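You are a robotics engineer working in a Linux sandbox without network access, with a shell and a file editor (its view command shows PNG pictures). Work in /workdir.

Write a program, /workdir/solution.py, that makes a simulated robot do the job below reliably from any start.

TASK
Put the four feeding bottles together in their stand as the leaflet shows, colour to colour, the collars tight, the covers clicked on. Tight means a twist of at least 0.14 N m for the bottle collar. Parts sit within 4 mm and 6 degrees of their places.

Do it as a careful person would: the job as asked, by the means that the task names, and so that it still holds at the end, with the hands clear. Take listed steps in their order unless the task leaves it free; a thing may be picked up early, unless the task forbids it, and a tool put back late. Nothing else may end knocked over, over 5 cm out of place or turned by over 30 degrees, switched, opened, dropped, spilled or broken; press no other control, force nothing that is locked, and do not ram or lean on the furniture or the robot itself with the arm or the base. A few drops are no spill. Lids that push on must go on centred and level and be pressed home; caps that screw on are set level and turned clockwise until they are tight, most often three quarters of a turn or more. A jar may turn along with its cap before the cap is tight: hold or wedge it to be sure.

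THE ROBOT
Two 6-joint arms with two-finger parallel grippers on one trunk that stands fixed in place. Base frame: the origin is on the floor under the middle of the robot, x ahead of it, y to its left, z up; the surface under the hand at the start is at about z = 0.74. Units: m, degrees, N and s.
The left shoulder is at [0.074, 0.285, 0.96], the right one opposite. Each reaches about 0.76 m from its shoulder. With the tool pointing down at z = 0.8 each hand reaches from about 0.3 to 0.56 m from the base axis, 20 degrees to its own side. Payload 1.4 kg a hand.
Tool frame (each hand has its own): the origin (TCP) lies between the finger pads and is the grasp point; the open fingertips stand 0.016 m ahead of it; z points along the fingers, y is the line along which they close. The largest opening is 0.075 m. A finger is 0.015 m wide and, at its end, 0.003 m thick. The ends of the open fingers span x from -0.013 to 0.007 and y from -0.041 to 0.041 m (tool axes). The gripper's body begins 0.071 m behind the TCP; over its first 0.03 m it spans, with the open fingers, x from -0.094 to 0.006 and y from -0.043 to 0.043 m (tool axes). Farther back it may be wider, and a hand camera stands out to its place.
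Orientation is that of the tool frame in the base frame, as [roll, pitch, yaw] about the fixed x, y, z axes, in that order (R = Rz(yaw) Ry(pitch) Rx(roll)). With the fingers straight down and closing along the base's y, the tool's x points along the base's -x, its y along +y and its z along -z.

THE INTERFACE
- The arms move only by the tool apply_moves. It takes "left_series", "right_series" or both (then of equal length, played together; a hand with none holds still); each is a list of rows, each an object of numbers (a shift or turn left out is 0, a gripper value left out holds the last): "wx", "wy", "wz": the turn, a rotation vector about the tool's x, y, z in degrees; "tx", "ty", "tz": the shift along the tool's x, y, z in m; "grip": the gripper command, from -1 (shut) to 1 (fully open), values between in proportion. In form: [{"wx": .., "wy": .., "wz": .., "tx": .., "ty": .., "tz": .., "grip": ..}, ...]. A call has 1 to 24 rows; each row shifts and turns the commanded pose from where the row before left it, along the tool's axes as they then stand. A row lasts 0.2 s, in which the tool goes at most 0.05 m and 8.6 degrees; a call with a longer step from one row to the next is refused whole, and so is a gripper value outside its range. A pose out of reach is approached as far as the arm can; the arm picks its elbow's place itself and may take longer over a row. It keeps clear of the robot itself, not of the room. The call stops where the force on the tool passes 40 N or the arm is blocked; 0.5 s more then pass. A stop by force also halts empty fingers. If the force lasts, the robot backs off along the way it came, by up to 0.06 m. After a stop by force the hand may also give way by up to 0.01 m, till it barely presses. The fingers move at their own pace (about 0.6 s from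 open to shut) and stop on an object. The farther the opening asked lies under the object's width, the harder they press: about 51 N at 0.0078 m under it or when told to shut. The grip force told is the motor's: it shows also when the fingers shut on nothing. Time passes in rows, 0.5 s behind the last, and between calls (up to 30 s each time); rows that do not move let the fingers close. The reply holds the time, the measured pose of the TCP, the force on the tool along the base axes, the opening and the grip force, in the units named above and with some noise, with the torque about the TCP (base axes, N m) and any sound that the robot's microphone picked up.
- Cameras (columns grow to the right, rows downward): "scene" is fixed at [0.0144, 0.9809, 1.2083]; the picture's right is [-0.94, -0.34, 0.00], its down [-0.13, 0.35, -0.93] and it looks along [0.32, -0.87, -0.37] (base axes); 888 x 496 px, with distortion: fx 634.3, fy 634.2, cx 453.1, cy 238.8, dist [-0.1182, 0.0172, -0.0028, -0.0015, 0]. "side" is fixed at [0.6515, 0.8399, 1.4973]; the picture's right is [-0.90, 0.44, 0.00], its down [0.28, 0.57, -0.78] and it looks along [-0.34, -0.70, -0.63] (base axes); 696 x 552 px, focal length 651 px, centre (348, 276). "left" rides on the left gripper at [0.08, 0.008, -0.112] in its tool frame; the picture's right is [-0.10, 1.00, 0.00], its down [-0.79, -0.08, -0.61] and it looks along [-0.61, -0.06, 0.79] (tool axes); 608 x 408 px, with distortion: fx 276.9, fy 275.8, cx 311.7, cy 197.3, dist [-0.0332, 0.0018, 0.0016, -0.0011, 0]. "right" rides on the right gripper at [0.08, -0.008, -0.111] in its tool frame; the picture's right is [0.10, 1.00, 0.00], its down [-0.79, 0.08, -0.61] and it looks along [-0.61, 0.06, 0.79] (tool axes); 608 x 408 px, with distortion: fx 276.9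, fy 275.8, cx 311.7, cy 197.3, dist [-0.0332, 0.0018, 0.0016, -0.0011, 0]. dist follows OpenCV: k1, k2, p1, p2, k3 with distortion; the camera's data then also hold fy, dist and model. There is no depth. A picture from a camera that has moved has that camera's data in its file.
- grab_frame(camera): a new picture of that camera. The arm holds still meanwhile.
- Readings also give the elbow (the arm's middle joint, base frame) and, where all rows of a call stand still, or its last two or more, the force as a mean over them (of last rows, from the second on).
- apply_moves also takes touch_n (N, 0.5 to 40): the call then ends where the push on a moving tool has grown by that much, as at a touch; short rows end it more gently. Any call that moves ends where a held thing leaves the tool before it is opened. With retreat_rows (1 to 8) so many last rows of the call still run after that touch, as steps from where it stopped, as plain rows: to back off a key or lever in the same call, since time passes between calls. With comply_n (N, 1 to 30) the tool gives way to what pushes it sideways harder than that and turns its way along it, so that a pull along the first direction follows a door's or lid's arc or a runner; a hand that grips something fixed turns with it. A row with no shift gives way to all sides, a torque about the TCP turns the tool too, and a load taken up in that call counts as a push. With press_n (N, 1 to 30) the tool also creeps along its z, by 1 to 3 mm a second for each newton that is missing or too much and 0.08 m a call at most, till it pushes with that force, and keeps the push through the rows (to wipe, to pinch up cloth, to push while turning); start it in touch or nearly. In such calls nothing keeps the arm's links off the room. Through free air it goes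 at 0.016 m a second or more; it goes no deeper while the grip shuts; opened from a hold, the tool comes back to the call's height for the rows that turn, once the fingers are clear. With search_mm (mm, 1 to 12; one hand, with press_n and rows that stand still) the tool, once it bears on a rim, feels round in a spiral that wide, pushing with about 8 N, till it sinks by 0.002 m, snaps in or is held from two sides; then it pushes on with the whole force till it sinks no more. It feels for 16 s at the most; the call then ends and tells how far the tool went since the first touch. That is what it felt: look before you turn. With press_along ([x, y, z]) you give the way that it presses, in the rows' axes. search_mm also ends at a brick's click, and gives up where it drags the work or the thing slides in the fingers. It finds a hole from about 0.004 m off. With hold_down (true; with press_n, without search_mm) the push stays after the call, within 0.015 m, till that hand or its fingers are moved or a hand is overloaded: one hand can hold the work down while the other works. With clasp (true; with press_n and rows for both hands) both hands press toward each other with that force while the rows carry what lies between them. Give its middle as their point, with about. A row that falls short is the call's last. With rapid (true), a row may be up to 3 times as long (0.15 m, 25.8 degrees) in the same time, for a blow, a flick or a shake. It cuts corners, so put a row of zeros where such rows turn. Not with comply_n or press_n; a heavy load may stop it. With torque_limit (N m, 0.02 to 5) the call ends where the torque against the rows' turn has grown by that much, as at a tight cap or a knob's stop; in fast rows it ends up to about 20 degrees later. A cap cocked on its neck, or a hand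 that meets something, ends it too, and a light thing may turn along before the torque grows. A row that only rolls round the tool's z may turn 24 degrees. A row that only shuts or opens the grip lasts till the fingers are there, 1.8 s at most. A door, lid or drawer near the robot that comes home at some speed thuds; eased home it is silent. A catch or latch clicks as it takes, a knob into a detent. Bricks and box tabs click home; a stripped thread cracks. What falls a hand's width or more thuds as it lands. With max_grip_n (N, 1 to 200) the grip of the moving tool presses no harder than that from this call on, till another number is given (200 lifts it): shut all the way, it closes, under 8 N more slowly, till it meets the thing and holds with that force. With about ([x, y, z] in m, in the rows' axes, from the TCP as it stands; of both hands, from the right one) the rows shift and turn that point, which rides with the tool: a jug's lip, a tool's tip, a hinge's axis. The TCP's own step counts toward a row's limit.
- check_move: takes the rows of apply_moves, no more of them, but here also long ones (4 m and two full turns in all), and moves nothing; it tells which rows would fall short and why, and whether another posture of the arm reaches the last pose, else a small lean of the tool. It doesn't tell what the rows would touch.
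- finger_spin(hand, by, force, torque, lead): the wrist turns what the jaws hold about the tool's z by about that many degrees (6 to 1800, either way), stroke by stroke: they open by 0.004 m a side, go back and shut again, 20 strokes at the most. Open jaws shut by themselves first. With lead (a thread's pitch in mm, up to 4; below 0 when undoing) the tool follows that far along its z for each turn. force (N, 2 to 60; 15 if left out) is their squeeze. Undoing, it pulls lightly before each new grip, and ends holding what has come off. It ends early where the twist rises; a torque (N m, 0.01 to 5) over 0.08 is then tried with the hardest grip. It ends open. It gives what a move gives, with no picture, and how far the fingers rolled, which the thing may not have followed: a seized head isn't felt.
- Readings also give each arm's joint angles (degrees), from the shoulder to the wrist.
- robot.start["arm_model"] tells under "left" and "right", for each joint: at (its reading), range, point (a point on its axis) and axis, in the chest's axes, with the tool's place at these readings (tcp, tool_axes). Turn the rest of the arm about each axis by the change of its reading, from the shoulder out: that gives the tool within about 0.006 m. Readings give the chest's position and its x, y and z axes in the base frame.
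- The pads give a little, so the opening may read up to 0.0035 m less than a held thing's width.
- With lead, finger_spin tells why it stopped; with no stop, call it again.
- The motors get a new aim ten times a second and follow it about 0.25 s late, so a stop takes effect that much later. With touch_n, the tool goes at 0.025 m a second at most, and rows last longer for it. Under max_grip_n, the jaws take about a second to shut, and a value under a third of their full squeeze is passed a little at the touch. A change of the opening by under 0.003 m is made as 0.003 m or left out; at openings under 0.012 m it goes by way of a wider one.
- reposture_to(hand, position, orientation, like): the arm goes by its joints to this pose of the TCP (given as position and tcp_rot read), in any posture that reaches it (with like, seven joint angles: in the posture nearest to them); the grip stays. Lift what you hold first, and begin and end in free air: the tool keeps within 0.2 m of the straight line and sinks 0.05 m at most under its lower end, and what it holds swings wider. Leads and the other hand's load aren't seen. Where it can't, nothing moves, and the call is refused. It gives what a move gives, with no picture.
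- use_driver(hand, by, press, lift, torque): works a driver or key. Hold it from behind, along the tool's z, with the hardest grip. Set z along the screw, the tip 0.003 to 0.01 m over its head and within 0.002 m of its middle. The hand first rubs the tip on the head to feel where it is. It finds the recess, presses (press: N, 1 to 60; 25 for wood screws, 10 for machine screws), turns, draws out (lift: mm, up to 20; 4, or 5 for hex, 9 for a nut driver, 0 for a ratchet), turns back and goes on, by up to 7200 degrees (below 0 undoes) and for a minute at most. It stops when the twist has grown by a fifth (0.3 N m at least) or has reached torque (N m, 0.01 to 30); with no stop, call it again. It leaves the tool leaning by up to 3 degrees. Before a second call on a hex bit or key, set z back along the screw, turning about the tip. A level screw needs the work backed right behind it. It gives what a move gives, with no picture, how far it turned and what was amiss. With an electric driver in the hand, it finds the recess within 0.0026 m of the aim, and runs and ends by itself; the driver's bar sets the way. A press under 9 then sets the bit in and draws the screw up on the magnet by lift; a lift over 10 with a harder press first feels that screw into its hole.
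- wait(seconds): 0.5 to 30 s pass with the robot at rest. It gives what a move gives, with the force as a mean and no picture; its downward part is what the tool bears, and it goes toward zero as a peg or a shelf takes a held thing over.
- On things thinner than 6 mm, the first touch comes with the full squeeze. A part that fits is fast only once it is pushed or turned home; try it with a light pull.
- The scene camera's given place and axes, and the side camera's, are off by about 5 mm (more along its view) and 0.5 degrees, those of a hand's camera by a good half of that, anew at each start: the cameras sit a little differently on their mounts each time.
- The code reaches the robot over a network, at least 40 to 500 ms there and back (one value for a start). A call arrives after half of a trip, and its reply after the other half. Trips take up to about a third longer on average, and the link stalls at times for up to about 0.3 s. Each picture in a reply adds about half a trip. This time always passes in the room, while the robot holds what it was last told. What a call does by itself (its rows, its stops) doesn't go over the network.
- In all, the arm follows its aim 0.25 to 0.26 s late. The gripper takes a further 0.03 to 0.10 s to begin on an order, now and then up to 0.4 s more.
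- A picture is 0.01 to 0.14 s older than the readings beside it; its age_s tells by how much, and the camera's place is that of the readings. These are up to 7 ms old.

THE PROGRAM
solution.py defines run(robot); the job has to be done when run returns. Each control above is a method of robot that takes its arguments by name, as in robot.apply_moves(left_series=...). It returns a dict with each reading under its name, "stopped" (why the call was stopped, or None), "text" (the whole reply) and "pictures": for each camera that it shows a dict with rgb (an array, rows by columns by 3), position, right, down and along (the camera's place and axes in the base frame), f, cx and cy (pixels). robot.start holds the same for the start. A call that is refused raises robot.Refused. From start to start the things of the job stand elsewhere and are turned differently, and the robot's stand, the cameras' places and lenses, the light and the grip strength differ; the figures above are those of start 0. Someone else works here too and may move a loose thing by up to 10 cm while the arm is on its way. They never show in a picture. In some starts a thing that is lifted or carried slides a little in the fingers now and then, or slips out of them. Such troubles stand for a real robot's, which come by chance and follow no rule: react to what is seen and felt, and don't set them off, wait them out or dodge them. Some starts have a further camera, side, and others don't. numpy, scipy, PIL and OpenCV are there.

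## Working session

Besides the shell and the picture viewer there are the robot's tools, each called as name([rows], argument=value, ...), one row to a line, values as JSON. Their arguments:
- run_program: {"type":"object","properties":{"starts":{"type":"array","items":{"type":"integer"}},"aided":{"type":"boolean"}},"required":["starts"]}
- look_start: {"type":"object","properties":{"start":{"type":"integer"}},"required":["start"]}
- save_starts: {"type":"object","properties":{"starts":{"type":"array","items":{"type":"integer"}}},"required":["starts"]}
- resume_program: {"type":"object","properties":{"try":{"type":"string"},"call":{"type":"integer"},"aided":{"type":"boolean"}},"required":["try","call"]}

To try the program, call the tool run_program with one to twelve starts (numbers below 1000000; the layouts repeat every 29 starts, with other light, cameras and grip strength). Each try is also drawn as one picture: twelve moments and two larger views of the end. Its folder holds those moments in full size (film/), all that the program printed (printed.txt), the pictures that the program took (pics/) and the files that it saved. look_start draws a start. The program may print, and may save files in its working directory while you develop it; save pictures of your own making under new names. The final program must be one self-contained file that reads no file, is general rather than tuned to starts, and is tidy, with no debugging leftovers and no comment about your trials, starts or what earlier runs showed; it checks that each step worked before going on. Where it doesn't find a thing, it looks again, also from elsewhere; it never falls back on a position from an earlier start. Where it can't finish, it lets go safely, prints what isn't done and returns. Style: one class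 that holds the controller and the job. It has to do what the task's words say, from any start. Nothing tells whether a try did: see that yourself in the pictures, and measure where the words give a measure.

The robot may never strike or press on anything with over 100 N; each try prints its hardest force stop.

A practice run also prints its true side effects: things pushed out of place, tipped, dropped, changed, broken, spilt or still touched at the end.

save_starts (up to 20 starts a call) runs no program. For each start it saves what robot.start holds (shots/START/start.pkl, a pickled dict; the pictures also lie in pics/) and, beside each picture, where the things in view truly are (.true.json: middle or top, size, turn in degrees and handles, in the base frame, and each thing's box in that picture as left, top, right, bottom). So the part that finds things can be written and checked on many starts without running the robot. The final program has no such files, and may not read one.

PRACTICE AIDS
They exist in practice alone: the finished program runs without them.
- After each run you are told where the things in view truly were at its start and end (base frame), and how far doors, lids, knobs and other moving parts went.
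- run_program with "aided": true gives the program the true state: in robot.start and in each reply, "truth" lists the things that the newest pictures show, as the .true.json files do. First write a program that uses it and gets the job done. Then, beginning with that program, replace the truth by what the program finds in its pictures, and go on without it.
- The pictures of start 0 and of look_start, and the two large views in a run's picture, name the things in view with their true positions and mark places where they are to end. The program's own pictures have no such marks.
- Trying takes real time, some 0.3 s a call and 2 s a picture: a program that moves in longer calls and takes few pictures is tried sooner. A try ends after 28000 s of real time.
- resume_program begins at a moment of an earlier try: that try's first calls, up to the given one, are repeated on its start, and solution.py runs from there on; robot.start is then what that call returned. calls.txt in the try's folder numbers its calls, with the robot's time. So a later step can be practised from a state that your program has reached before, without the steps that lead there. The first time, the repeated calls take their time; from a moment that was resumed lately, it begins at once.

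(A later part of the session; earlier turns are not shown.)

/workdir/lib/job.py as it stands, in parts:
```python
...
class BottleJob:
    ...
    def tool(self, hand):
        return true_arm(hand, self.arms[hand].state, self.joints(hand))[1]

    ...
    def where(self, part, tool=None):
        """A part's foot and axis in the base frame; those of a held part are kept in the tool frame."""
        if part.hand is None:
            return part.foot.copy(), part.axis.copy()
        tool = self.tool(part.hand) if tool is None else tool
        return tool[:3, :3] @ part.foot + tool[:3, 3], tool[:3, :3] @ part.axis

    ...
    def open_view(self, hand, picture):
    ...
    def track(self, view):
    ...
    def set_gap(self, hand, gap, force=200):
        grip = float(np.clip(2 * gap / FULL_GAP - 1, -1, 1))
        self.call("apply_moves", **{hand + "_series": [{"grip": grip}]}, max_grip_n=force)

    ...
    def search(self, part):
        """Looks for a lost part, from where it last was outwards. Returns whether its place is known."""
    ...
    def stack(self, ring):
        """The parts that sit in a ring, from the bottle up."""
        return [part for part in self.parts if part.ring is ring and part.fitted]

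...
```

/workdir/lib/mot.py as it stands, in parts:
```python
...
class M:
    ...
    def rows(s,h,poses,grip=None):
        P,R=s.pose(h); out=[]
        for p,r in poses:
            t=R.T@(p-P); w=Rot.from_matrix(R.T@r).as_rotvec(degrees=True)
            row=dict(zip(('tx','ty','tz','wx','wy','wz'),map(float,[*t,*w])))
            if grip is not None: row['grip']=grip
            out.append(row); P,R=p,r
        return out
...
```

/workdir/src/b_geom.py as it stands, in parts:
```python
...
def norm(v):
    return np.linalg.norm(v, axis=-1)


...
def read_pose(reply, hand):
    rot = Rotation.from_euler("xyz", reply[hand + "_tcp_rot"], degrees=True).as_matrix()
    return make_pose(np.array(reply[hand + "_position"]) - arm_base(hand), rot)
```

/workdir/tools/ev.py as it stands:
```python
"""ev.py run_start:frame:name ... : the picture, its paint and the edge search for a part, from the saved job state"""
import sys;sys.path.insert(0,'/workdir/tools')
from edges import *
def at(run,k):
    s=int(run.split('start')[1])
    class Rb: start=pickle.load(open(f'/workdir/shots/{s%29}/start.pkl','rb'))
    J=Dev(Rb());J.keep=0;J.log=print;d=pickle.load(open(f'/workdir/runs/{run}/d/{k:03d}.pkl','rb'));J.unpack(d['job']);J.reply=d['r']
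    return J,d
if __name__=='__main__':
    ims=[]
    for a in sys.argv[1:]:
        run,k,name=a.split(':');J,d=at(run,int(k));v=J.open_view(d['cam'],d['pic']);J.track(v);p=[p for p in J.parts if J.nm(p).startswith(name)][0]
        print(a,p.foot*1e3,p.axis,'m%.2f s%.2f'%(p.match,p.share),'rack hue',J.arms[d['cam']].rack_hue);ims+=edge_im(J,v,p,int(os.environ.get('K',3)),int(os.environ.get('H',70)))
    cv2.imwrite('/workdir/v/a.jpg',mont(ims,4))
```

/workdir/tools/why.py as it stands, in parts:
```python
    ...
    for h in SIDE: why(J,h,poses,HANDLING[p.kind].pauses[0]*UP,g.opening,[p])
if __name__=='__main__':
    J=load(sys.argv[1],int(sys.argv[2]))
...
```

```bash
cd /workdir; cat > tools/tr.py <<'E'
"""tr.py run pattern before [width]: compact log lines that lead up to each trouble"""
import sys,re,glob
run,pat,n=sys.argv[1],sys.argv[2],int(sys.argv[3]);w=int(sys.argv[4]) if len(sys.argv)>4 else 150
def short(l):
    l=re.sub(r'(left|right)_series=',lambda m:m.group(1)[0].upper(),l.rstrip());l=re.sub(r' T\[[^\]]*\]','',l);l=re.sub(r'max_grip_n','G',l)
    l=re.sub(r'\[(0\.\d+), (-?0\.\d+), ([01]\.\d+)\]',lambda m:'[%.1f %.1f %.1f]'%tuple(1e3*float(x) for x in m.groups()),l)
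    l=re.sub(r'stops so far.\s?\d+|; the commanded pose is now the measured one|RuntimeError','',l)
    return re.sub(' +',' ',l.replace(', ',' '))[:w]
if __name__=='__main__':
  for f in sorted(glob.glob('/workdir/runs/%s*/log.txt'%run)):
    L=[l for l in open(f) if 'TRUTH' not in l[:8] and not l.startswith('CHECK')]
    for i,l in enumerate(L):
        if l.startswith('TROUBLE') and re.search(pat,l):
            print('==',f.split('/')[-2]);print('\n'.join(short(x) for x in L[max(0,i-n):i+1]))
E
python3 tools/tr.py 028 "teat.*go down" 22 125
```

```text
== 028_start31
 #499 675.6 R1 G=6 [735.5 -165.7 771.1] [177.5 54.9 -164.7] F[-3.2 -0.7 1.8] g21.8/8
 #500 677.0 R3 [733.6 -165.4 796.1] [177.4 54.1 -164.7] F[-8.3 -1.6 -0.5] g21.3/7
 look 116 #501 right teay48 covp81
 HOLD teat2y [12.84 0.13 15.81] [-78.78 -0.16 -61.59] m0.48 s0.71 g21.3
 #502 681.0 R13 [491.0 27.2 939.8] [177.3 55.2 -144.7] F[2.5 1.1 0.0] g21.6/7
 look 117 #503 right rinp100 botp93 botb91 boty95 venp44 venp68 venp82 teay83 teay52 teay66
 HOLD teat2y [13.65 0.13 16.29] [-81.01 -0.48 -58.63] m0.52 s0.76 g21.6
 #504 682.9 R1 [491.3 24.8 941.5] [176.8 57.2 -145.7] F[5.2 2.7 -0.1] g21.3/6
 #505 683.9 R2 [491.3 26.7 922.5] [176.8 57.3 -145.5] F[300.0 500.0 500.0] g21.6/7
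 look 118 #506 right rinp100 rinb100 botp90 botb90 boty96 venp54 venp86 venp0 venp22 teay68 teay46 teay56
 HOLD teat2y [13.7 0.18 16.25] [-81.39 -0.58 -58.1 ] m0.47 s0.75 g21.6
 #507 685.7 R1 [491.1 26.3 921.5] [177.4 57.5 -145.0] F[3.5 2.3 0.0] g21.6/6
 #508 686.4 R1 [491.5 25.2 914.3] [177.4 57.5 -145.0] F[1.0 0.2 2.4] g21.3/7
 #509 687.2 R1 [491.6 26.4 910.7] [176.8 58.0 -145.5] F[1.0 0.1 2.1] g21.6/6
 #510 687.9 R1 [492.4 28.0 911.0] [176.7 58.8 -145.5] F[900.0 300.0 1900.0] g21.3/7
 #511 688.9 R2 [490.1 25.4 910.1] [176.7 56.9 -145.6] F[-0.5 0.1 -1.5] g21.3/6
 #512 690.2 R1 G=6 [490.5 25.9 911.7] [176.7 57.2 -145.7] F[1.1 1.1 -1.1] g24.7/2
 #513 690.9 R1 [491.3 26.9 910.9] [176.7 58.2 -145.6] F[0.7 1.4 1.1] g24.7/1
 #514 691.9 R2 [489.9 26.4 911.6] [176.8 57.1 -145.5] F[0.2 -0.3 -1.5] g24.7/1
 #515 693.1 R1 G=6 [491.6 27.0 913.8] [176.5 57.7 -145.8] F[1.0 1.0 0.1] g27.8/0
 #516 693.9 R1 [491.8 27.4 913.3] [176.5 58.0 -145.8] F[1.5 1.1 0.0] g27.8/0
 #517 694.8 R2 [490.9 26.2 914.4] [176.6 57.5 -145.8] F[0.1 0.9 -2.0] g27.8/0
TROUBLE teat2y ('it does not go down on its place') ['bring' 'put']
== 028_start35
 HOLD teat1y [11.21 -0.11 21.25] [-50.69 1.25 -86.19] m0.89 s0.69 g20.7
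 #307 491.0 L15 [597.6 219.4 934.5] [-179.8 31.1 170.4] F[700.0 -600.0 1900.0] g20.7/8
 look 76 #308 left rinb60 riny91 ring100 botp100 botb75 boty86 botg92 venp86 venp87 venp90 teay92
 HOLD teat1y [11.81 0.01 20.12] [-51.22 1.27 -85.88] m0.93 s0.68 g20.7
 #309 492.8 L1 [597.7 217.2 934.2] [-179.9 31.2 169.8] F[0.1 0.8 -0.3] g20.7/8
 #310 494.0 L2 [599.1 215.5 917.2] [-179.8 31.8 169.7] F[3.3 -1.1 1.3] g20.7/8
 look 77 #311 left rinb63 riny100 botp94 botb72 boty87 botg100 venp80 venp85 venp81 teay92
 HOLD teat1y [12.06 0.05 19.75] [-51.5 1.18 -85.71] m0.93 s0.68 g20.7
 #312 495.9 L1 [597.5 215.3 910.1] [-179.8 31.4 169.7] F[-5.8 1.2 -0.6] g20.7/8
 #313 496.9 L1 [600.3 215.7 915.8] [-179.7 32.0 170.0] F[-1.8 0.2 -1.0] g20.7/8
 #314 497.9 L1 [598.3 215.4 912.2] [-179.5 31.5 169.7] F[-1.9 0.4 -0.6] g20.7/8
 #315 498.9 L1 [598.4 214.6 913.7] [-179.7 31.6 169.6] F[3.5 0.0 -0.3] g20.7/8
 #316 499.9 L1 [599.0 215.6 906.6] [-179.9 31.7 169.9] F[3.1 0.0 1.5] g20.7/8
 #317 500.9 L1 [599.8 215.7 903.8] [-179.8 31.9 169.9] F[2.1 -0.3 1.2] g20.7/8
 #318 501.9 L1 [601.0 215.2 902.2] [-179.8 32.3 169.9] F[1.8 -0.1 1.7] g20.7/8
 #319 503.1 L2 [598.9 216.0 903.8] [-179.6 31.7 169.7] F[-1.2 -0.2 -1.7] g20.7/8
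 #320 504.7 L1 G=6 [599.4 214.8 906.2] [-179.7 31.9 169.6] F[5.4 -0.3 1.3] g24.1/56
 #321 505.8 L1 [600.7 216.5 905.3] [-179.7 32.3 169.7] F[8.0 -1.9 2.8] g25.8/6
 #322 507.0 L2 [599.1 216.1 908.4] [-179.7 31.9 169.7] F[-1.8 1.0 -1.7] g25.8/7
 #323 508.5 L1 G=6 [599.3 216.1 910.2] [-179.7 32.0 169.7] F[-1.8 0.1 0.3] g28.6/0
 #324 509.6 L1 [599.3 216.1 910.2] [-179.7 32.0 169.7] F[-2.0 -1.1 -1.4] g28.6/0
 #325 510.8 L2 [600.1 215.9 915.5] [-179.7 32.0 169.7] F[-2.4 0.0 -1.1] g28.6/0
TROUBLE teat1y ('it does not go down on its place') ['bring' 'put']
== 028_start40
 look 153 #616 right teay92 coly86 covp100
 HOLD teat3y [ 6.21 -0.07 21.5 ] [-27.05 0.81 -96.27] m0.92 s0.64 g20.8
 #617 946.9 R14 [475.7 -173.4 933.3] [-179.2 17.0 -157.6] F[1.1 0.2 0.1] g20.8/8
 look 154 #618 right rinp100 rinb100 riny96 ring80 botp90 botb93 boty86 botg73 venp84 venp62 venp71 teay91 teay88 teay88 covy
 HOLD teat3y [ 6.51 -0.1 21.03] [-26.99 0.54 -96.29] m0.88 s0.64 g20.8
 #619 948.4 R1 [473.5 -175.4 932.5] [-179.1 16.6 -157.5] F[2.6 1.4 0.9] g20.8/8
 #620 949.4 R2 [473.3 -174.0 914.8] [-179.1 16.9 -157.4] F[1.5 0.3 1.4] g20.8/8
 look 155 #621 right rinp100 rinb100 riny98 ring64 botp90 botb95 boty87 botg86 venp72 venp44 venp60 teay91 teay86 teay78 covy
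 HOLD teat3y [ 6.63 -0.12 20.53] [-26.13 0.3 -96.53] m0.78 s0.65 g20.8
 #622 950.8 R1 [472.8 -174.2 913.0] [-179.1 16.1 -157.8] F[-2.0 -1.0 -0.1] g20.8/8
 #623 951.6 R1 [475.1 -174.5 913.2] [-179.1 16.2 -157.3] F[-0.6 -0.3 0.0] g20.8/8
 #624 952.5 R1 [473.7 -174.2 911.4] [-179.1 16.0 -157.7] F[4.5 0.9 0.7] g20.8/8
 #625 953.3 R1 [473.1 -174.1 905.8] [-179.0 16.0 -157.7] F[1.3 1.0 0.2] g20.8/8
 #626 954.1 R1 [473.3 -173.9 902.3] [-179.0 16.2 -157.3] F[-0.3 0.8 2.2] g20.8/8
 #627 954.9 R1 [474.0 -173.9 902.6] [-178.9 16.5 -157.3] F[2.4 0.1 3.0] g20.8/8
 #628 955.9 R2 [473.9 -173.8 906.2] [-179.0 16.3 -157.4] F[-5.0 -1.2 -1.5] g20.8/8
 #629 957.2 R1 G=6 [473.8 -173.6 906.3] [-179.0 16.3 -157.4] F[-1.0 -0.2 0.0] g24.1/3
 #630 958.1 R1 [475.6 -172.9 905.9] [-178.9 16.8 -157.3] F[0.8 0.7 2.1] g24.1/2
 #631 959.1 R2 [474.0 -174.0 909.1] [-179.0 16.2 -157.4] F[-2.1 -0.7 -0.7] g24.1/2
 #632 959.9 R1 G=6 [475.0 -173.9 910.6] [-179.0 16.3 -157.4] F[-1.9 -0.8 -0.1] g27.1/0
 #633 960.7 R1 [475.2 -172.9 910.2] [-178.9 16.6 -157.3] F[6.5 1.2 1.7] g27.1/0
 #634 961.7 R2 [474.8 -173.9 912.4] [-179.0 16.2 -157.4] F[-0.4 -0.2 -0.7] g27.1/0
TROUBLE teat3y ('it does not go down on its place') ['bring' 'put']
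== 028_start40
 look 170 #685 left riny100 ring96 botg94 teay95 colb55 covb100 covy100 covg100
 HOLD teat0y [ 7.66 1.08 24.49] [-24.66 -0.99 -96.91] m0.95 s0.68 g20.8 SLID [1.64 0.93 2.41] 1
 #686 1067.1 L15 [471.3 92.9 933.4] [-178.3 15.7 159.4] F[900.0 -500.0 400.0] g20.8/7
 look 171 #687 left rinp93 rinb76 riny100 ring95 botp73 botb84 boty85 botg86 venp72 venp0 venp0 teay90 teay85 teay89 teay87 c
 HOLD teat0y [ 8.4 1.18 23.95] [-26.98 -1.16 -96.28] m0.90 s0.69 g20.8
 #688 1068.6 L1 [469.9 91.4 932.1] [-178.0 16.8 159.4] F[3.3 -1.3 -0.1] g20.8/8
 #689 1069.4 L1 [470.3 91.5 935.3] [-178.1 17.3 159.4] F[-1.7 0.9 -1.6] g20.8/8
 #690 1070.5 L2 [469.4 91.1 917.9] [-178.0 17.3 159.4] F[3.5 -1.6 0.7] g20.8/7
 look 172 #691 left rinp93 rinb75 riny100 ring95 botp71 botb80 boty82 botg96 venp72 venp0 venp0 teay90 teay80 teay91 teay83 c
 HOLD teat0y [ 8.43 1.13 23.97] [-27.95 -1.12 -96.01] m0.90 s0.67 g20.8
 #692 1072.1 L1 [470.0 90.0 917.5] [-178.4 18.1 158.9] F[5.4 -2.0 0.2] g20.8/8
 #693 1073.0 L1 [469.3 91.1 916.3] [-178.3 17.9 159.1] F[-6.1 3.3 -1.1] g20.8/7
 #694 1073.8 L1 [468.8 88.4 911.0] [-178.0 18.2 158.9] F[4.5 -2.3 1.9] g20.8/7
 #695 1074.6 L1 [470.0 90.6 906.1] [-178.0 17.9 159.4] F[900.0 400.0 1600.0] g20.8/8
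 #696 1075.4 L1 [470.5 90.8 905.8] [-178.2 18.0 159.7] F[0.4 -1.0 4.1] g20.6/7
 #697 1076.5 L2 [468.5 90.9 906.7] [-178.1 17.6 159.5] F[-3.4 2.1 -1.4] g20.8/7
 #698 1077.8 L1 G=6 [469.7 90.2 906.8] [-178.1 18.0 159.5] F[1.7 -0.4 0.3] g24.1/2
 #699 1078.6 L1 [471.8 89.6 906.0] [-178.0 18.7 159.6] F[5.3 -2.5 3.3] g24.1/2
 #700 1079.6 L2 [469.9 90.7 908.9] [-178.1 17.9 159.6] F[-2.5 -0.4 -0.8] g24.1/2
 #701 1080.4 L1 G=6 [470.3 91.0 909.7] [-178.1 18.1 159.6] F[-0.2 -0.6 0.1] g27.1/0
 #702 1081.2 L1 [470.8 90.7 908.4] [-178.1 18.2 159.6] F[200.0 200.0 1300.0] g27.1/0
 #703 1082.2 L2 [470.1 90.9 911.8] [-178.1 17.9 159.6] F[-0.1 0.2 -0.1] g27.1/0
TROUBLE teat0y ('it does not go down on its place') ['bring' 'put']
== 028_start53
 #319 532.3 R3 [370.8 -254.7 797.8] [-179.7 26.7 -171.0] F[1.6 -0.6 0.0] g20.5/9
 look 83 #320 right riny91 ring94 boty100 botg100 venp88 teay83 teay80 teay90 teay98 colp99 colb92 coly100 covb74 covy88 covg
 HOLD teat2y [ 7.1 0.2 22.08] [-43.02 0.59 -90.27] m0.91 s0.66 g20.5
 #321 536.8 R14 [452.6 72.6 940.2] [179.3 28.0 -141.4] F[-4.0 -6.1 -2.5] g20.5/9
 look 84 #322 right rinp100 rinb92 riny100 botp89 botb92 boty88 venp78 venp87 venp76 venp85 teay96 teay90 colg94 covp97 covy1
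 HOLD teat2y [ 7.86 0.16 21.02] [-44.65 0.47 -89.48] m0.91 s0.63 g20.5
 #323 538.6 R1 [451.6 69.0 935.7] [179.4 27.9 -141.4] F[3.2 2.8 0.5] g20.5/9
 #324 539.5 R1 [452.4 70.4 938.8] [179.6 28.4 -141.4] F[-0.8 -2.0 -0.8] g20.5/9
 #325 540.8 R2 [452.7 68.5 919.0] [179.5 28.4 -141.0] F[6.9 7.3 1.3] g20.5/9
 look 85 #326 right rinp100 rinb95 riny91 botp87 botb89 boty82 venp80 venp78 venp81 venp78 teay90 teay87 colg94 covp96 covy93
 HOLD teat2y [ 8.19 0.14 20.85] [-44.87 0.37 -89.37] m0.87 s0.64 g20.5
 #327 542.4 R1 [452.7 68.9 911.2] [179.7 28.4 -141.3] F[2.6 2.9 0.0] g20.5/9
 #328 543.3 R1 [454.2 69.4 908.1] [179.2 28.6 -141.5] F[0.4 -0.1 -0.1] g20.5/8
 #329 544.2 R1 [456.0 71.3 908.5] [179.1 29.3 -141.6] F[2.6 2.4 2.5] g20.5/9
 #330 545.3 R2 [453.7 69.1 912.0] [179.2 28.6 -141.5] F[-1.3 -1.7 -0.8] g20.5/9
 #331 546.8 R1 G=6 [454.4 70.8 913.5] [179.2 29.2 -141.8] F[-0.7 -1.8 -0.6] g22.8/4
 #332 547.7 R1 [454.5 70.6 913.4] [179.1 29.2 -141.8] F[0.0 1.0 0.9] g22.8/4
 #333 549.0 R2 [454.3 68.7 915.9] [179.1 28.7 -141.9] F[-6.8 -6.9 -2.2] g22.8/3
 #334 550.9 R1 G=6 [454.1 69.6 917.7] [179.2 28.9 -141.8] F[0.0 -300.0 500.0] g25.9/0
 #335 551.7 R1 [454.0 69.2 914.3] [179.2 28.8 -141.8] F[1.2 1.3 -0.1] g25.9/0
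 #336 552.6 R1 [455.7 70.8 913.0] [179.1 29.3 -141.8] F[2.8 1.8 0.7] g25.9/0
 #337 553.8 R2 [453.1 68.2 913.8] [179.2 28.5 -141.8] F[-0.5 -0.9 -1.3] g25.9/1
TROUBLE teat2y ('it does not go down on its place') ['bring' 'put']
```

```bash
cd /workdir; cat > tools/desc.py <<'E'
"""desc.py run kind: where the held part's foot was, from its seat, in each step of each descent"""
import sys;sys.path.insert(0,'/workdir/tools')
from ev import *
import re
run,kind=sys.argv[1:3]
for f in sorted(glob.glob('/workdir/runs/%s*/log.txt'%run)):
    r=f.split('/')[-2];L=open(f).read().split('\n')
    for i,l in enumerate(L):
        m=re.match(' HOLD (%s\\d\\w)'%kind,l)
        if not m: continue
        j=i+1;rows=[]
        while j<len(L) and L[j].startswith('  #'): rows.append(L[j]);j+=1
        if not(L[j].startswith(' LETGO') or 'go down' in L[j]) or len(rows)<3: continue
        k=int([x for x in L[i-2:i] if x.startswith('  look')][-1].split()[1])
        J,d=at(r,k);J.log=lambda *a:0;v=J.open_view(d['cam'],d['pic']);J.track(v);p=[p for p in J.parts if J.nm(p)==m.group(1)][0];h=p.hand
        if p.kind!='bottle' and not J.stack(p.ring): continue
        seat=J.seat(p)[0]
        if norm((J.where(p)[0]-seat)[:2])>.02: continue
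        o=[];g=None
        for x in rows:
            a=re.findall(r'\[([^\]]*)\]',x);J.reply={**J.reply,h+'_position':eval(a[0]),h+'_tcp_rot':eval(a[1])};ft,ax=J.where(p);e=(ft+HANDLING[kind].rim*(ax-J.seat(p)[1])-seat)*1e3
            o.append(('|' if 'max_grip' in x else '')+'%.1f(%.0f)'%(e[2],norm(e[:2])))
        end=[x for x in L[j:j+40] if re.match('TROUBLE| VERIFY',x)][:1]
        print(r[4:],k,m.group(1),'tilt%.0f'%(np.arccos(-J.tool(h)[2,2])/DEG),l.split()[-3 if 'SLID' not in l else 0],' '.join(o[-13:]),'=>',re.sub(r'RuntimeError|\s+',' ',end[0])[:64].replace(m.group(1),'') if end else '')
E
python3 tools/desc.py 028 teat | cut -c1-250
```

```text
start30 101 teat0y tilt15 m0.92 10.8(1) 3.5(1) 1.5(1) 1.0(0) 1.9(1) |1.1(0) -4.2(0) -4.6(0) |-4.6(1) -4.6(2) -4.1(0) =>  VERIFY  [ 0.54 -1.06 0.46] [ 0.07 -0.07 100. ] m0.95 s1.0
start30 107 teat2y tilt10 m0.88 16.3(1) 14.9(1) 7.3(0) 4.6(0) 3.2(1) 4.0(1) |4.1(1) 2.4(0) 5.6(0) |5.6(0) 1.8(1) -3.5(1) -3.3(0) =>  VERIFY  [-0.08 -1.1 0.66] [ 0.36 -0.01 100. ] m0.92 s0.94
start30 113 teat3y tilt10 m0.84 14.5(0) 7.7(0) 4.3(1) 2.7(1) 5.6(1) |4.4(2) 2.6(2) 5.3(2) |5.6(2) 2.4(2) -2.2(2) -4.8(1) -3.1(2) =>  VERIFY  [-1.47 -0.67 0.23] [ 0.21 -0.53 100. ] m0.97 s1.0
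start30 119 teat1y tilt38 m0.81 16.3(1) 14.6(1) 7.3(2) 2.8(2) 3.0(5) 3.2(1) |4.4(1) 3.9(4) 4.4(1) |4.6(1) -1.1(1) -4.6(2) -3.6(1) =>  VERIFY  [-0.12 1.59 0.05] [-1.79 1.43 99.97] m0.91 s1.00
start31 82 teat1y tilt12 m0.78 10.2(1) 6.9(1) 6.6(1) 8.9(1) |10.1(1) 9.3(1) 12.6(1) |12.6(1) 9.0(2) 2.7(2) 0.0(1) -0.4(2) 3.1(1) =>  VERIFY  [-0.63 -0.89 0.84] [ 0.75 0.01 100. ] m0.90 s1.00
start31 88 teat3y tilt28 m0.74 9.6(1) 4.2(0) 1.2(1) 1.4(3) 2.2(2) |2.2(2) 1.9(4) 5.7(1) |5.2(1) 2.5(2) 0.2(2) -3.5(0) -1.7(1) =>  VERIFY  [-0.09 -1.03 1.42] [ -0.05 -0.07 100. ] m0.96 s1.
start31 94 teat0y tilt84 m0.53 14.9(1) 12.1(1) 12.1(2) 12.5(1) |12.5(2) 9.9(2) 4.5(2) -1.1(1) -6.9(0) -6.5(1) |-7.7(0) -10.7(1) -9.6(1) =>  VERIFY  [ 0. -0. 0.] [ 0.21 -0.12 100. ] m0.00 s1.00
start31 118 teat2y tilt55 m0.47 15.6(0) 8.4(1) 4.8(1) 5.1(3) 4.3(1) |5.8(1) 5.0(1) 5.7(1) |7.9(1) 7.4(2) 8.5(0) => TROUBLE   ('it does not go down on its place') ['bring', '
start35 77 teat1y tilt31 m0.93 17.2(2) 13.6(1) 15.1(1) 8.0(0) 5.2(1) 3.6(2) 5.2(1) |7.6(1) 6.7(2) 9.8(1) |11.6(1) 11.6(1) 16.9(2) => TROUBLE   ('it does not go down on its place') ['bring', '
start35 97 teat2y tilt43 m0.76 9.9(0) 3.9(1) 1.5(4) 2.4(4) 5.5(1) |6.9(1) 5.5(0) 10.2(1) |9.7(1) 6.0(1) 1.1(1) -3.5(2) -3.6(2) =>  VERIFY  [-0.52 -0.62 0.13] [-1.42 -0.81 99.99] m0.87 s1.0
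start35 103 teat3y tilt40 m0.81 5.6(0) 5.9(5) 7.8(0) |10.8(1) 10.8(1) 15.0(1) |14.3(2) 9.9(1) 5.7(1) 1.4(0) -0.7(3) -0.7(2) 1.7(1) =>  VERIFY  [1.6 2.34 4.35] [21.52 11.26 97.01] m0.97 s1.00
start35 112 teat3y tilt52 m0.76 13.6(1) 14.4(1) 9.3(0) 3.3(1) 2.0(3) 2.1(0) |2.2(0) 0.6(2) 1.6(1) |2.1(1) 0.4(2) 2.3(1) =>  VERIFY  [ 0.05 -0.28 -0.08] [-2.19 -1.48 99.97] m0.86 s1.
start35 118 teat0y tilt48 m0.79 7.8(1) 3.4(1) 3.8(3) 4.2(1) |5.0(1) 4.1(3) 5.5(1) |6.1(1) 3.7(2) 0.6(1) -2.3(2) -2.2(3) -0.5(1) =>  VERIFY  [-0.23 0.36 0.11] [-1.78 1.02 99.98] m0.86 s1.00
start37 98 teat3y tilt28 m0.82 9.1(1) 4.1(1) 2.5(2) 5.6(2) |5.1(2) 5.0(5) 8.1(1) |7.9(2) 3.3(2) 1.0(2) -1.7(2) -2.4(1) -1.9(3) =>  VERIFY  [-1.42 0.44 0.87] [ 0.22 0.52 100. ] m0.96 s1.00
start37 104 teat0y tilt21 m0.90 16.5(1) 15.1(0) 9.3(0) 2.9(1) 2.5(5) 2.4(1) |2.5(1) 0.7(2) 2.0(2) |2.0(2) -2.8(1) -2.6(3) -0.3(2) =>  VERIFY  [-1.48 -0.49 0.72] [ 1.56 -0.8 99.98] m0.95 s1.00
start37 118 teat1y tilt91 m0.72 14.9(1) 11.6(1) 6.9(0) 2.9(1) 0.2(2) 0.3(3) 1.4(2) |2.5(2) 2.7(2) 2.7(1) |3.8(1) 2.1(1) 3.1(1) =>  VERIFY  [1.47 0.08 0.46] [ 1.29 0.05 99.99] m0.70 s0.74
start37 130 teat2y tilt25 m0.95 16.5(0) 14.5(0) 8.9(1) 5.6(1) 6.3(4) 6.0(1) |6.0(1) 5.5(3) 6.0(0) |5.7(1) -1.9(1) -4.7(3) -5.1(1) =>  VERIFY  [-0.9 -0.4 1.22] [ 0.06 -0.18 100. ] m0.94 s1.00
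start40 143 teat1y tilt23 m0.87 5.8(2) 10.1(0) |10.1(0) 10.1(1) 13.4(0) |13.4(0) 10.7(0) 7.9(0) 4.2(0) 1.9(1) -0.9(0) -3.5(1) -0.7(0) =>  VERIFY  [-0.7 -1.85 0.35] [ 0.83 0.63 99.99] m0.97 s1.00
start40 149 teat2y tilt16 m0.85 15.3(1) 7.7(0) 4.2(0) 3.8(1) 4.6(0) |5.4(0) 4.7(2) 7.8(0) |7.9(0) 4.4(1) -0.9(1) -4.2(2) -2.8(1) =>  VERIFY  [ 0.09 -1.17 0.53] [ 0.65 0.07 100. ] m0.98 s1.00
start40 155 teat3y tilt15 m0.78 15.6(1) 15.7(1) 14.0(0) 8.4(1) 4.9(0) 5.1(0) 8.7(0) |8.8(0) 8.4(2) 11.7(0) |13.1(1) 12.7(2) 14.9(1) => TROUBLE   ('it does not go down on its place') ['bring', '
start40 172 teat0y tilt16 m0.90 16.4(1) 15.2(1) 9.9(2) 5.0(1) 4.7(1) 5.7(1) |5.7(0) 4.8(3) 7.8(1) |8.6(1) 7.3(2) 10.7(1) => TROUBLE   ('it does not go down on its place') ['bring', '
start41 88 teat1y tilt28 m0.88 15.4(1) 7.4(1) 3.2(1) 2.1(2) 3.3(1) |3.3(0) 0.6(4) 0.7(5) 3.5(0) |2.9(1) 0.1(1) -3.4(1) -1.3(0) =>  VERIFY  [-1.46 0.63 0.27] [ 0.56 0.01 100. ] m0.97 s1.00
start41 94 teat2y tilt38 m0.73 15.3(1) 8.9(1) 3.1(1) 2.7(4) 3.8(1) |3.5(1) 1.5(5) 1.8(6) 2.4(2) |2.3(1) -2.5(2) -3.7(5) -0.3(2) =>  VERIFY  [-0.87 -0.03 0.2 ] [-0.81 -0.78 99.99] m0.84 s1.0
start41 100 teat3y tilt35 m0.74 12.6(2) 6.4(1) 3.0(3) 2.2(4) 5.0(0) |4.6(1) 3.5(6) 4.1(0) |5.7(1) -1.2(1) -4.2(2) -3.6(1) =>  VERIFY  [-0.98 0.24 -0. ] [ 0.11 0.12 100. ] m0.90 s1.00
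start41 106 teat0y tilt27 m0.91 15.4(1) 10.2(1) 4.1(2) 2.9(4) 5.6(1) |5.7(1) 5.6(3) 7.3(0) |8.1(0) 3.9(0) -2.3(2) -3.8(2) 0.9(1) =>  VERIFY  [-1.08 0.28 0.15] [ 1.49 -0.48 99.99] m0.96 s1.00
start50 101 teat0y tilt16 m0.96 15.5(1) 8.6(1) 4.4(1) 3.9(2) 6.0(0) |6.1(1) 5.2(2) 6.6(0) |6.5(0) 1.8(0) -2.2(1) -2.8(2) -0.9(1) =>  VERIFY  [-1.08 -1.01 0.63] [ 0.65 -0.06 100. ] m0.79 s1.0
start50 107 teat1y tilt15 m1.00 14.6(1) 10.5(0) 4.4(0) 0.2(1) -0.6(0) 0.4(0) |1.7(1) -1.3(1) -1.8(1) -0.3(1) |-0.4(1) -1.6(2) 2.4(0) =>  VERIFY  [0.01 0.54 0.92] [ 0.99 -0.25 99.99] m0.92 s1.00
start50 113 teat2y tilt23 m0.87 14.9(0) 9.0(0) 3.5(0) 2.7(4) 3.9(1) |4.0(1) 2.0(3) 2.2(3) 5.1(1) |6.2(0) 5.1(2) 7.9(1) =>  VERIFY  [-2.13 0.46 0.57] [ 1.18 -1.02 99.99] m0.96 s0.79
start50 142 teat3y tilt88 m0.73 14.9(1) 8.9(1) 4.0(1) 0.6(2) 0.6(2) 1.5(1) |1.4(1) 0.2(2) 0.8(1) |0.9(1) -2.6(1) -7.7(1) -7.7(1) =>  VERIFY  [-0.13 2.2 0.29] [ 0.94 1.13 99.99] m0.70 s0.68
start51 116 teat0y tilt12 m0.80 5.1(1) 4.8(1) 6.7(1) |8.6(2) 8.1(2) 9.9(2) |11.7(2) 9.1(2) 3.8(2) -1.0(1) -2.9(2) -3.0(2) 0.1(2) =>  VERIFY  [0.22 0.32 1.29] [ -0.04 -0.32 100. ] m0.90 s1.00
start51 122 teat3y tilt11 m0.88 17.7(1) 7.1(1) 4.9(0) 4.8(0) 6.0(1) |6.3(1) 5.8(1) 7.8(1) |8.2(1) 3.9(1) -0.9(1) -1.7(1) -1.2(1) =>  VERIFY  [-0.03 -0.36 0.81] [ 0.24 0.19 100. ] m0.92 s1.00
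start51 128 teat1y tilt16 m0.85 15.1(1) 7.4(0) 3.5(1) 2.2(1) 3.5(0) |3.6(0) 1.5(2) 0.4(2) 3.9(1) |3.1(1) -0.2(1) -3.7(0) -3.5(1) =>  VERIFY  [-1.39 0.77 0.42] [ 1.44 -0.75 99.99] m0.92 s1.00
start51 134 teat2y tilt46 m0.57 17.0(1) 15.5(1) 10.2(0) 4.4(1) 2.7(1) 2.8(1) |2.9(1) 1.6(2) 3.1(0) |2.8(0) -0.5(1) -2.2(3) -1.8(0) =>  VERIFY  [-0.53 0.8 0.5 ] [-1.95 1.56 99.97] m0.89 s0.89
start53 85 teat2y tilt27 m0.87 7.0(1) 3.8(1) 4.1(3) 7.7(0) |9.2(2) 9.1(2) 11.6(1) |13.4(1) 10.0(0) 8.7(3) 9.6(1) => TROUBLE   ('it does not go down on its place') ['bring', '
start53 96 teat2y tilt17 m0.94 5.1(1) 5.3(1) 6.1(1) |7.6(1) 5.7(3) 6.0(3) 9.5(1) |8.4(1) 4.5(1) 0.9(1) -2.6(1) -3.2(3) 0.2(1) =>  VERIFY  [-0.36 -0.96 1.03] [ 0.35 0.97 99.99] m0.93 s0.82
start53 102 teat3y tilt18 HOLD 16.1(1) 15.6(0) 9.5(0) 8.7(1) 11.1(0) |10.8(0) 9.2(3) 11.0(1) |12.6(1) 9.1(1) 3.7(1) 2.1(1) 5.4(1) =>  VERIFY  [2.19 3.95 5.15] [19.7 13.66 97.08] m0.96 s0.84
start53 111 teat3y tilt34 m0.82 14.0(1) 9.7(1) 3.9(1) 1.7(4) 1.6(5) 3.9(1) |5.4(2) 4.7(2) 5.8(1) |6.1(2) 2.6(2) 1.4(5) 4.2(1) =>  VERIFY  [-2.54 1.2 0.45] [ -0.7 0.14 100. ] m0.89 s0.88
start53 117 teat1y tilt83 m0.59 14.5(1) 10.4(1) 10.2(2) 11.0(1) |11.4(1) 8.1(0) 3.8(1) -1.2(1) -6.4(2) -7.2(2) |-7.5(2) -10.0(0) -9.7(1) =>  VERIFY  [-0. -0. 0.] [ -0.26 -0.15 100. ] m0.00 s0.98
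start53 140 teat1y tilt11 m0.83 9.4(1) 6.4(1) 5.5(0) 9.2(0) |9.5(0) 8.9(2) 11.7(1) |11.9(1) 8.3(1) 3.3(0) -2.3(1) -5.0(1) -3.3(1) =>  VERIFY  [-1.06 0.53 0.16] [ -0.36 -0.74 100. ] m0.82 s1.0
start53 153 teat0y tilt13 m0.81 8.0(0) 3.6(0) 3.1(0) 4.5(1) |5.1(1) 3.6(1) 5.3(1) |7.5(2) 5.1(2) 0.9(1) -2.7(0) -2.8(1) 0.3(0) =>  VERIFY  [-0.64 -0.53 0.73] [ 0.05 -0.14 100. ] m0.87 s1.0
start55 82 teat2y tilt20 m0.93 13.1(0) 14.3(0) 7.8(1) 6.4(4) 8.9(0) |9.3(1) 8.2(2) 10.6(1) |10.5(1) 4.6(1) -1.9(1) -1.4(5) -1.3(2) =>  VERIFY  [-2.49 -1.48 -0.11] [ 1.54 0.55 99.99] m0.96 s1.0
start55 88 teat3y tilt22 m0.92 14.8(0) 7.0(2) 4.2(3) 3.5(3) 6.8(2) |6.9(2) 6.1(3) 8.1(1) |8.8(2) 5.6(2) -0.6(2) -4.3(4) -4.5(2) =>  VERIFY  [-1.08 0.78 0.43] [ 1.53 0.82 99.98] m0.96 s1.00
start55 94 teat0y tilt9 m0.79 8.1(1) 6.2(1) 6.2(1) 6.7(1) |7.8(1) 5.6(1) 4.1(1) 6.3(2) |7.1(1) 3.8(1) 1.4(1) 1.0(1) 4.2(1) =>  VERIFY  [-1.36 0.73 0.89] [ 1.01 -0.75 99.99] m0.92 s0.71
start55 100 teat1y tilt40 m0.80 14.4(0) 9.4(1) 6.2(2) 6.1(5) 7.5(1) |7.7(1) 7.1(6) 7.7(2) |8.1(1) 2.9(0) 0.6(3) 0.3(4) 3.3(3) =>  VERIFY  [ 1.23 -3.08 4.38] [ 17.19 -12.2 97.75] m0.92 s1.
start55 109 teat1y tilt25 m0.91 7.0(0) 3.9(0) 4.0(3) 5.6(1) |7.1(1) 6.8(4) 10.1(1) |10.2(1) 7.7(3) 3.4(2) -1.9(1) -5.2(1) -4.3(1) =>  VERIFY  [-1.24 -0.01 0.69] [ 0.81 0.65 99.99] m0.93 s1.00
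```

```bash
cd /workdir; python3 tools/desc.py 028 collar | sed -E 's/ +/ /g; s/start//; s/=> VERIFY/V/' | cut -c1-190
```

```text
30 125 collar1b tilt15 m1.00 29.1(1) 28.8(1) 29.5(0) 17.1(0) 11.2(1) 6.0(1) 2.0(0) 0.6(1) -0.3(1) -0.5(0) -0.9(1) 1.6(1) V [ 0.07 -0.71 0.88] [ -0.45 -0.06 100. ] m0.92 s
30 139 collar0p tilt26 m1.00 30.7(1) 28.7(1) 28.9(0) 29.0(0) 19.0(1) 13.3(1) 7.1(0) 2.1(0) 1.9(1) 1.6(1) 1.5(1) 1.1(1) 3.3(1) V [-0.94 1.04 1.84] [ 0.3 0.46 100. ] m0.94 s0.80
30 152 collar2y tilt11 m0.93 17.2(1) 11.9(1) 6.0(1) 1.0(1) 0.9(1) 0.4(0) -0.1(1) 0.1(2) 1.6(0) V [ 0.12 -0.64 0.85] [ 0.23 -1.47 99.99] m0.75 s0
30 165 collar3g tilt10 m0.91 29.8(1) 18.4(1) 12.0(1) 7.5(0) 2.5(1) 0.7(1) 0.3(1) -0.2(1) -0.3(1) 3.4(1) V [-0.27 -0.43 0.01] [ -0.14 0.63 100. ] m0.93 s0
35 124 collar2y tilt47 m0.64 31.1(2) 29.1(1) 28.4(0) 19.7(1) 14.3(1) 6.9(1) 2.2(1) 0.3(1) -0.3(2) -0.4(2) -1.4(1) -2.4(1) 1.3(1) V [-1.06 -0.92 1.28] [ 0.07 -0.11 100. ] m0.83 s0
35 142 collar3g tilt35 m0.74 30.1(0) 16.8(2) 12.7(1) 9.2(0) 5.3(0) 0.7(1) -0.2(1) -0.4(1) -1.5(0) -2.0(1) 1.0(2) V [-0.28 -0.24 0.63] [ 1. 0.39 99.99] m0.99 s0.77
35 163 collar0p tilt83 m0.63 29.8(1) 25.9(3) 26.0(3) 24.4(2) 21.0(1) 21.1(2) 19.6(1) 17.6(1) 18.1(1) 17.5(1) 23.3(1) => TROUBLE ('it does not go down on its place') ['bring',
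35 172 collar0p tilt28 m0.95 30.5(1) 16.0(1) 14.1(1) 14.5(2) 13.3(2) 11.7(3) 9.5(2) 9.4(3) 8.3(3) 10.9(1) => TROUBLE ('it does not go down on its place') ['bring',
35 181 collar0p tilt30 m0.92 29.4(0) 16.0(1) 11.3(0) 5.1(1) 1.4(1) 1.3(1) 0.4(1) -0.1(1) -0.2(1) 2.8(2) V [-1.53 -0.36 1.53] [ -0. 0.6 100. ] m0.95 s0.79
35 204 collar1b tilt39 m0.61 29.8(1) 18.9(0) 15.1(1) 10.4(1) 8.4(2) 5.2(2) 3.4(3) 1.9(2) -1.8(2) -2.1(5) -2.4(4) -3.1(4) -0.8(3) V [0.19 0.12 0.35] [ 0.42 1.21 99.99] m0.90 s0.76
37 136 collar3g tilt26 m0.99 28.1(0) 29.7(1) 16.9(1) 11.7(1) 8.6(1) 5.0(0) 1.7(1) 1.3(1) 1.3(1) 0.6(1) 0.2(2) 2.6(2) V [-1.44 0.03 1.45] [ 0.46 -0.86 100. ] m0.98 s0.
37 152 collar2y tilt36 m0.93 29.7(1) 16.9(1) 8.0(0) 1.5(1) 1.5(2) 1.2(2) 0.9(2) 0.7(1) 2.4(3) V [-0.62 0.85 1.2 ] [ 0.17 0.02 100. ] m0.85 s0.7
37 172 collar0p tilt20 m0.99 30.8(2) 30.8(1) 21.4(2) 14.7(2) 7.7(1) 1.3(0) 1.0(1) 0.8(1) 0.8(1) 0.4(2) 1.9(0) V [-0.85 0.01 0.95] [ 0.29 0.99 99.99] m0.98 s0.7
37 187 collar1b tilt51 m0.53 30.6(1) 17.0(1) 12.0(1) 6.3(1) 0.9(0) 0.4(1) 0.6(1) -0.0(1) -0.5(2) 1.4(2) V [-0.61 -0.89 0.58] [ -0.22 -0.5 100. ] m0.92 s0
40 199 collar0p tilt36 m0.99 27.7(2) 31.8(1) 33.4(1) 29.3(1) 17.9(0) 14.0(2) 13.6(4) 11.9(2) 9.3(2) 10.0(3) 9.4(2) 8.9(2) 14.4(2) => TROUBLE ('it does not go down on its place') ['bring',
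40 208 collar0p tilt15 m0.99 29.0(1) 29.2(0) 20.9(1) 14.7(1) 9.3(0) 3.3(1) 0.8(0) 0.6(1) 0.4(1) -0.1(0) -0.4(1) 1.8(1) V [-0.71 0.29 1.46] [ -0.02 0.39 100. ] m0.98 s0.
40 221 collar1b tilt25 m0.99 29.6(0) 18.2(1) 13.9(1) 12.8(2) 1.7(3) 1.5(1) 0.6(1) 0.5(1) -0.3(2) 2.2(1) V [-0.45 -0.62 0.69] [ 0.31 -0.57 100. ] m0.96 s0
40 236 collar2y tilt15 m0.90 29.7(1) 16.9(1) 10.4(1) 4.5(0) 1.0(1) 0.5(0) 0.3(0) -0.2(1) -0.6(1) 2.9(1) V [-0.05 -0.44 0.9 ] [ -0.98 0. 100. ] m0.73 s0.7
40 250 collar3g tilt70 m0.60 31.5(1) 30.1(1) 26.0(4) 25.7(3) 15.8(1) 11.8(1) 11.2(3) 10.0(2) 7.8(2) 8.1(3) 7.2(2) 5.5(2) 9.1(2) => TROUBLE ('it does not go down on its place') ['bring',
40 259 collar3g tilt16 m0.96 29.8(0) 18.2(1) 14.1(1) 13.8(1) 11.4(1) 11.7(2) 11.1(2) 9.0(2) 9.1(2) 8.5(2) 7.8(2) 10.9(0) => TROUBLE ('it does not go down on its place') ['bring',
40 268 collar3g tilt15 m0.94 29.4(0) 18.3(1) 11.1(2) 6.0(1) 1.2(1) 1.0(1) 0.6(1) 0.7(1) 0.5(1) 2.4(2) V [-0.3 0.01 0.35] [ -0.22 -0.76 100. ] m0.96 s0.
41 112 collar0p tilt26 m0.93 32.6(1) 31.3(1) 30.4(1) 18.3(1) 13.3(1) 8.8(1) 4.6(1) 0.9(1) 0.6(1) 0.4(0) -0.0(1) -0.1(1) 2.0(1) V [-1.63 -0.11 1.82] [ 0.47 -0.25 100. ] m0.96 s0
41 128 collar1b tilt36 m0.76 27.6(1) 30.2(1) 18.1(0) 12.8(1) 6.1(1) 0.8(1) 0.3(0) 0.5(1) -0.3(1) 0.1(1) 5.4(1) V [-1.05 0.1 0.85] [ 1.1 0.19 99.99] m0.98 s0.77
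41 144 collar3g tilt25 m0.97 30.3(1) 19.7(1) 14.5(0) 9.2(0) 3.9(1) 1.1(1) 1.3(2) 0.5(1) 0.3(1) -0.2(1) 3.8(1) V [-0.74 0.42 1.15] [ 0.55 0.13 100. ] m0.93 s0.7
41 159 collar2y tilt31 m0.92 29.0(1) 31.6(1) 31.1(1) 29.3(0) 17.6(0) 11.8(0) 7.5(1) 1.7(1) 0.8(1) 0.3(1) 0.0(1) -1.1(1) 1.5(1) V [-0.2 0.03 0.74] [ 1.1 0.85 99.99] m0.83 s0.78
50 154 collar0p tilt16 m0.95 27.1(1) 30.4(0) 18.3(1) 14.2(0) 9.1(1) 4.4(1) 2.0(1) 1.6(1) 1.3(0) 1.2(1) 0.9(0) 3.5(1) V [-1.15 -0.71 1.84] [-0.62 0.79 99.99] m0.96 s0.
50 167 collar3g tilt31 m0.97 17.1(0) 13.0(1) 7.2(0) 1.4(0) 1.5(2) 1.0(2) 0.6(2) 0.2(2) 3.8(1) V [-0.79 0.26 0.91] [ -0.11 -0.77 100. ] m0.97 s0
50 182 collar2y tilt36 m0.96 19.7(1) 13.7(1) 9.1(1) 4.9(2) -0.0(1) 0.3(4) 0.2(4) -0.8(3) -1.6(3) 1.0(2) V [-0.96 -0.61 1.49] [ 1.54 0.58 99.99] m0.82 s0.
50 197 collar1b tilt76 m0.74 29.9(1) 24.0(3) 23.1(4) 21.7(3) 19.6(2) 20.0(3) 19.0(2) 17.3(2) 22.3(2) => TROUBLE ('it does not go down on its place') ['bring',
50 206 collar1b tilt16 m0.99 28.5(0) 31.9(1) 31.0(1) 29.3(1) 17.2(0) 11.7(0) 6.7(0) 1.1(1) 0.8(0) 0.6(0) 0.1(1) 0.1(1) 2.6(1) V [-0.04 0.59 1.05] [ 0.02 0.65 100. ] m0.98 s0.7
51 140 collar2y tilt20 m0.94 31.7(1) 28.9(1) 28.9(1) 30.9(0) 18.8(1) 13.4(1) 6.1(1) 1.5(2) 1.2(1) 1.1(2) 1.0(1) 0.5(2) 3.4(2) V [-0.64 -0.59 1.45] [ -0.7 0.02 100. ] m0.74 s0.
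51 154 collar1b tilt30 m1.00 16.2(2) 8.9(1) 3.3(2) 1.1(0) 0.7(1) 0.7(1) -0.3(1) -0.2(1) 4.2(1) V [-0.53 -0.24 0.79] [ 0.29 -0.36 100. ] m0.97 s0
51 168 collar0p tilt36 m0.89 28.8(1) 31.5(1) 28.6(1) 31.0(0) 17.6(1) 13.2(0) 8.0(0) 2.1(0) 0.6(1) 0.1(1) -0.5(1) -0.8(1) 1.8(1) V [-1.43 0.53 1.87] [ 0.51 -0.35 100. ] m0.98 s0.
51 181 collar3g tilt15 m0.92 29.3(1) 18.2(1) 11.7(2) 6.5(1) 1.1(2) 1.4(1) 1.1(1) 0.5(2) 0.3(2) 3.9(1) V [-0.01 -0.34 0.39] [ 0.06 -0.12 100. ] m0.98 s0
53 159 collar0p tilt53 m0.98 30.6(1) 20.1(1) 15.8(2) 10.5(0) 9.0(2) -0.7(2) -0.3(1) -0.7(1) -1.5(1) -2.2(1) 0.3(2) V [-0.37 -1.22 0.88] [ 0.25 0.45 100. ] m0.96 s0.
53 172 collar2y tilt30 m0.98 29.8(0) 18.7(0) 15.3(1) 13.6(2) 12.6(1) 1.1(4) 0.3(1) -0.7(2) -1.0(3) 2.2(2) V [-0.09 -0.89 1.06] [ -0.19 -0.19 100. ] m0.97 s
53 185 collar1b tilt44 m0.53 28.5(0) 31.1(1) 27.8(1) 31.2(1) 19.0(0) 13.1(0) 6.3(1) 1.0(0) 0.6(1) 0.4(1) -1.0(1) -1.5(1) 1.0(1) V [-0.62 -0.66 1.1 ] [ 0.13 0.28 100. ] m0.96 s0.
53 205 collar3g tilt20 m0.98 17.5(1) 14.0(0) 13.6(0) 11.8(0) 11.0(0) 8.4(1) 1.1(1) 0.9(0) 0.6(1) 0.4(1) 3.9(1) V [-0.91 -0.07 0.66] [ 0.33 -0.24 100. ] m0.97 s0
55 115 collar2y tilt21 m0.91 27.6(1) 29.8(1) 17.7(0) 12.2(0) 4.8(1) 1.3(0) 1.1(0) 0.7(1) 0.3(1) 0.0(1) 4.8(0) V [-0.93 -0.3 1.29] [ 0.18 0.28 100. ] m0.85 s0.7
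55 129 collar0p tilt20 m0.95 27.8(1) 30.9(1) 29.8(0) 15.3(1) 9.1(1) 3.4(1) 0.5(0) 0.5(0) 0.2(1) -0.6(2) -0.5(1) 2.9(1) V [-1.17 0.69 1.17] [ 0.24 0.11 100. ] m0.98 s0.7
55 144 collar3g tilt20 m0.98 30.3(1) 19.6(0) 14.4(1) 9.8(0) 4.9(0) 1.2(0) 1.1(0) 0.4(1) 0.1(1) -0.3(1) 1.7(1) V [-0.17 -0.34 0.15] [ 0.88 0.18 100. ] m0.96 s0.
55 157 collar1b tilt21 m0.92 27.5(1) 29.4(0) 18.6(1) 13.1(1) 8.2(1) 2.5(1) 1.2(1) 0.4(1) 0.1(1) -0.3(1) 3.1(2) V [-0.56 -0.51 0.45] [ -0.46 -0.3 100. ] m0.93 s0
```

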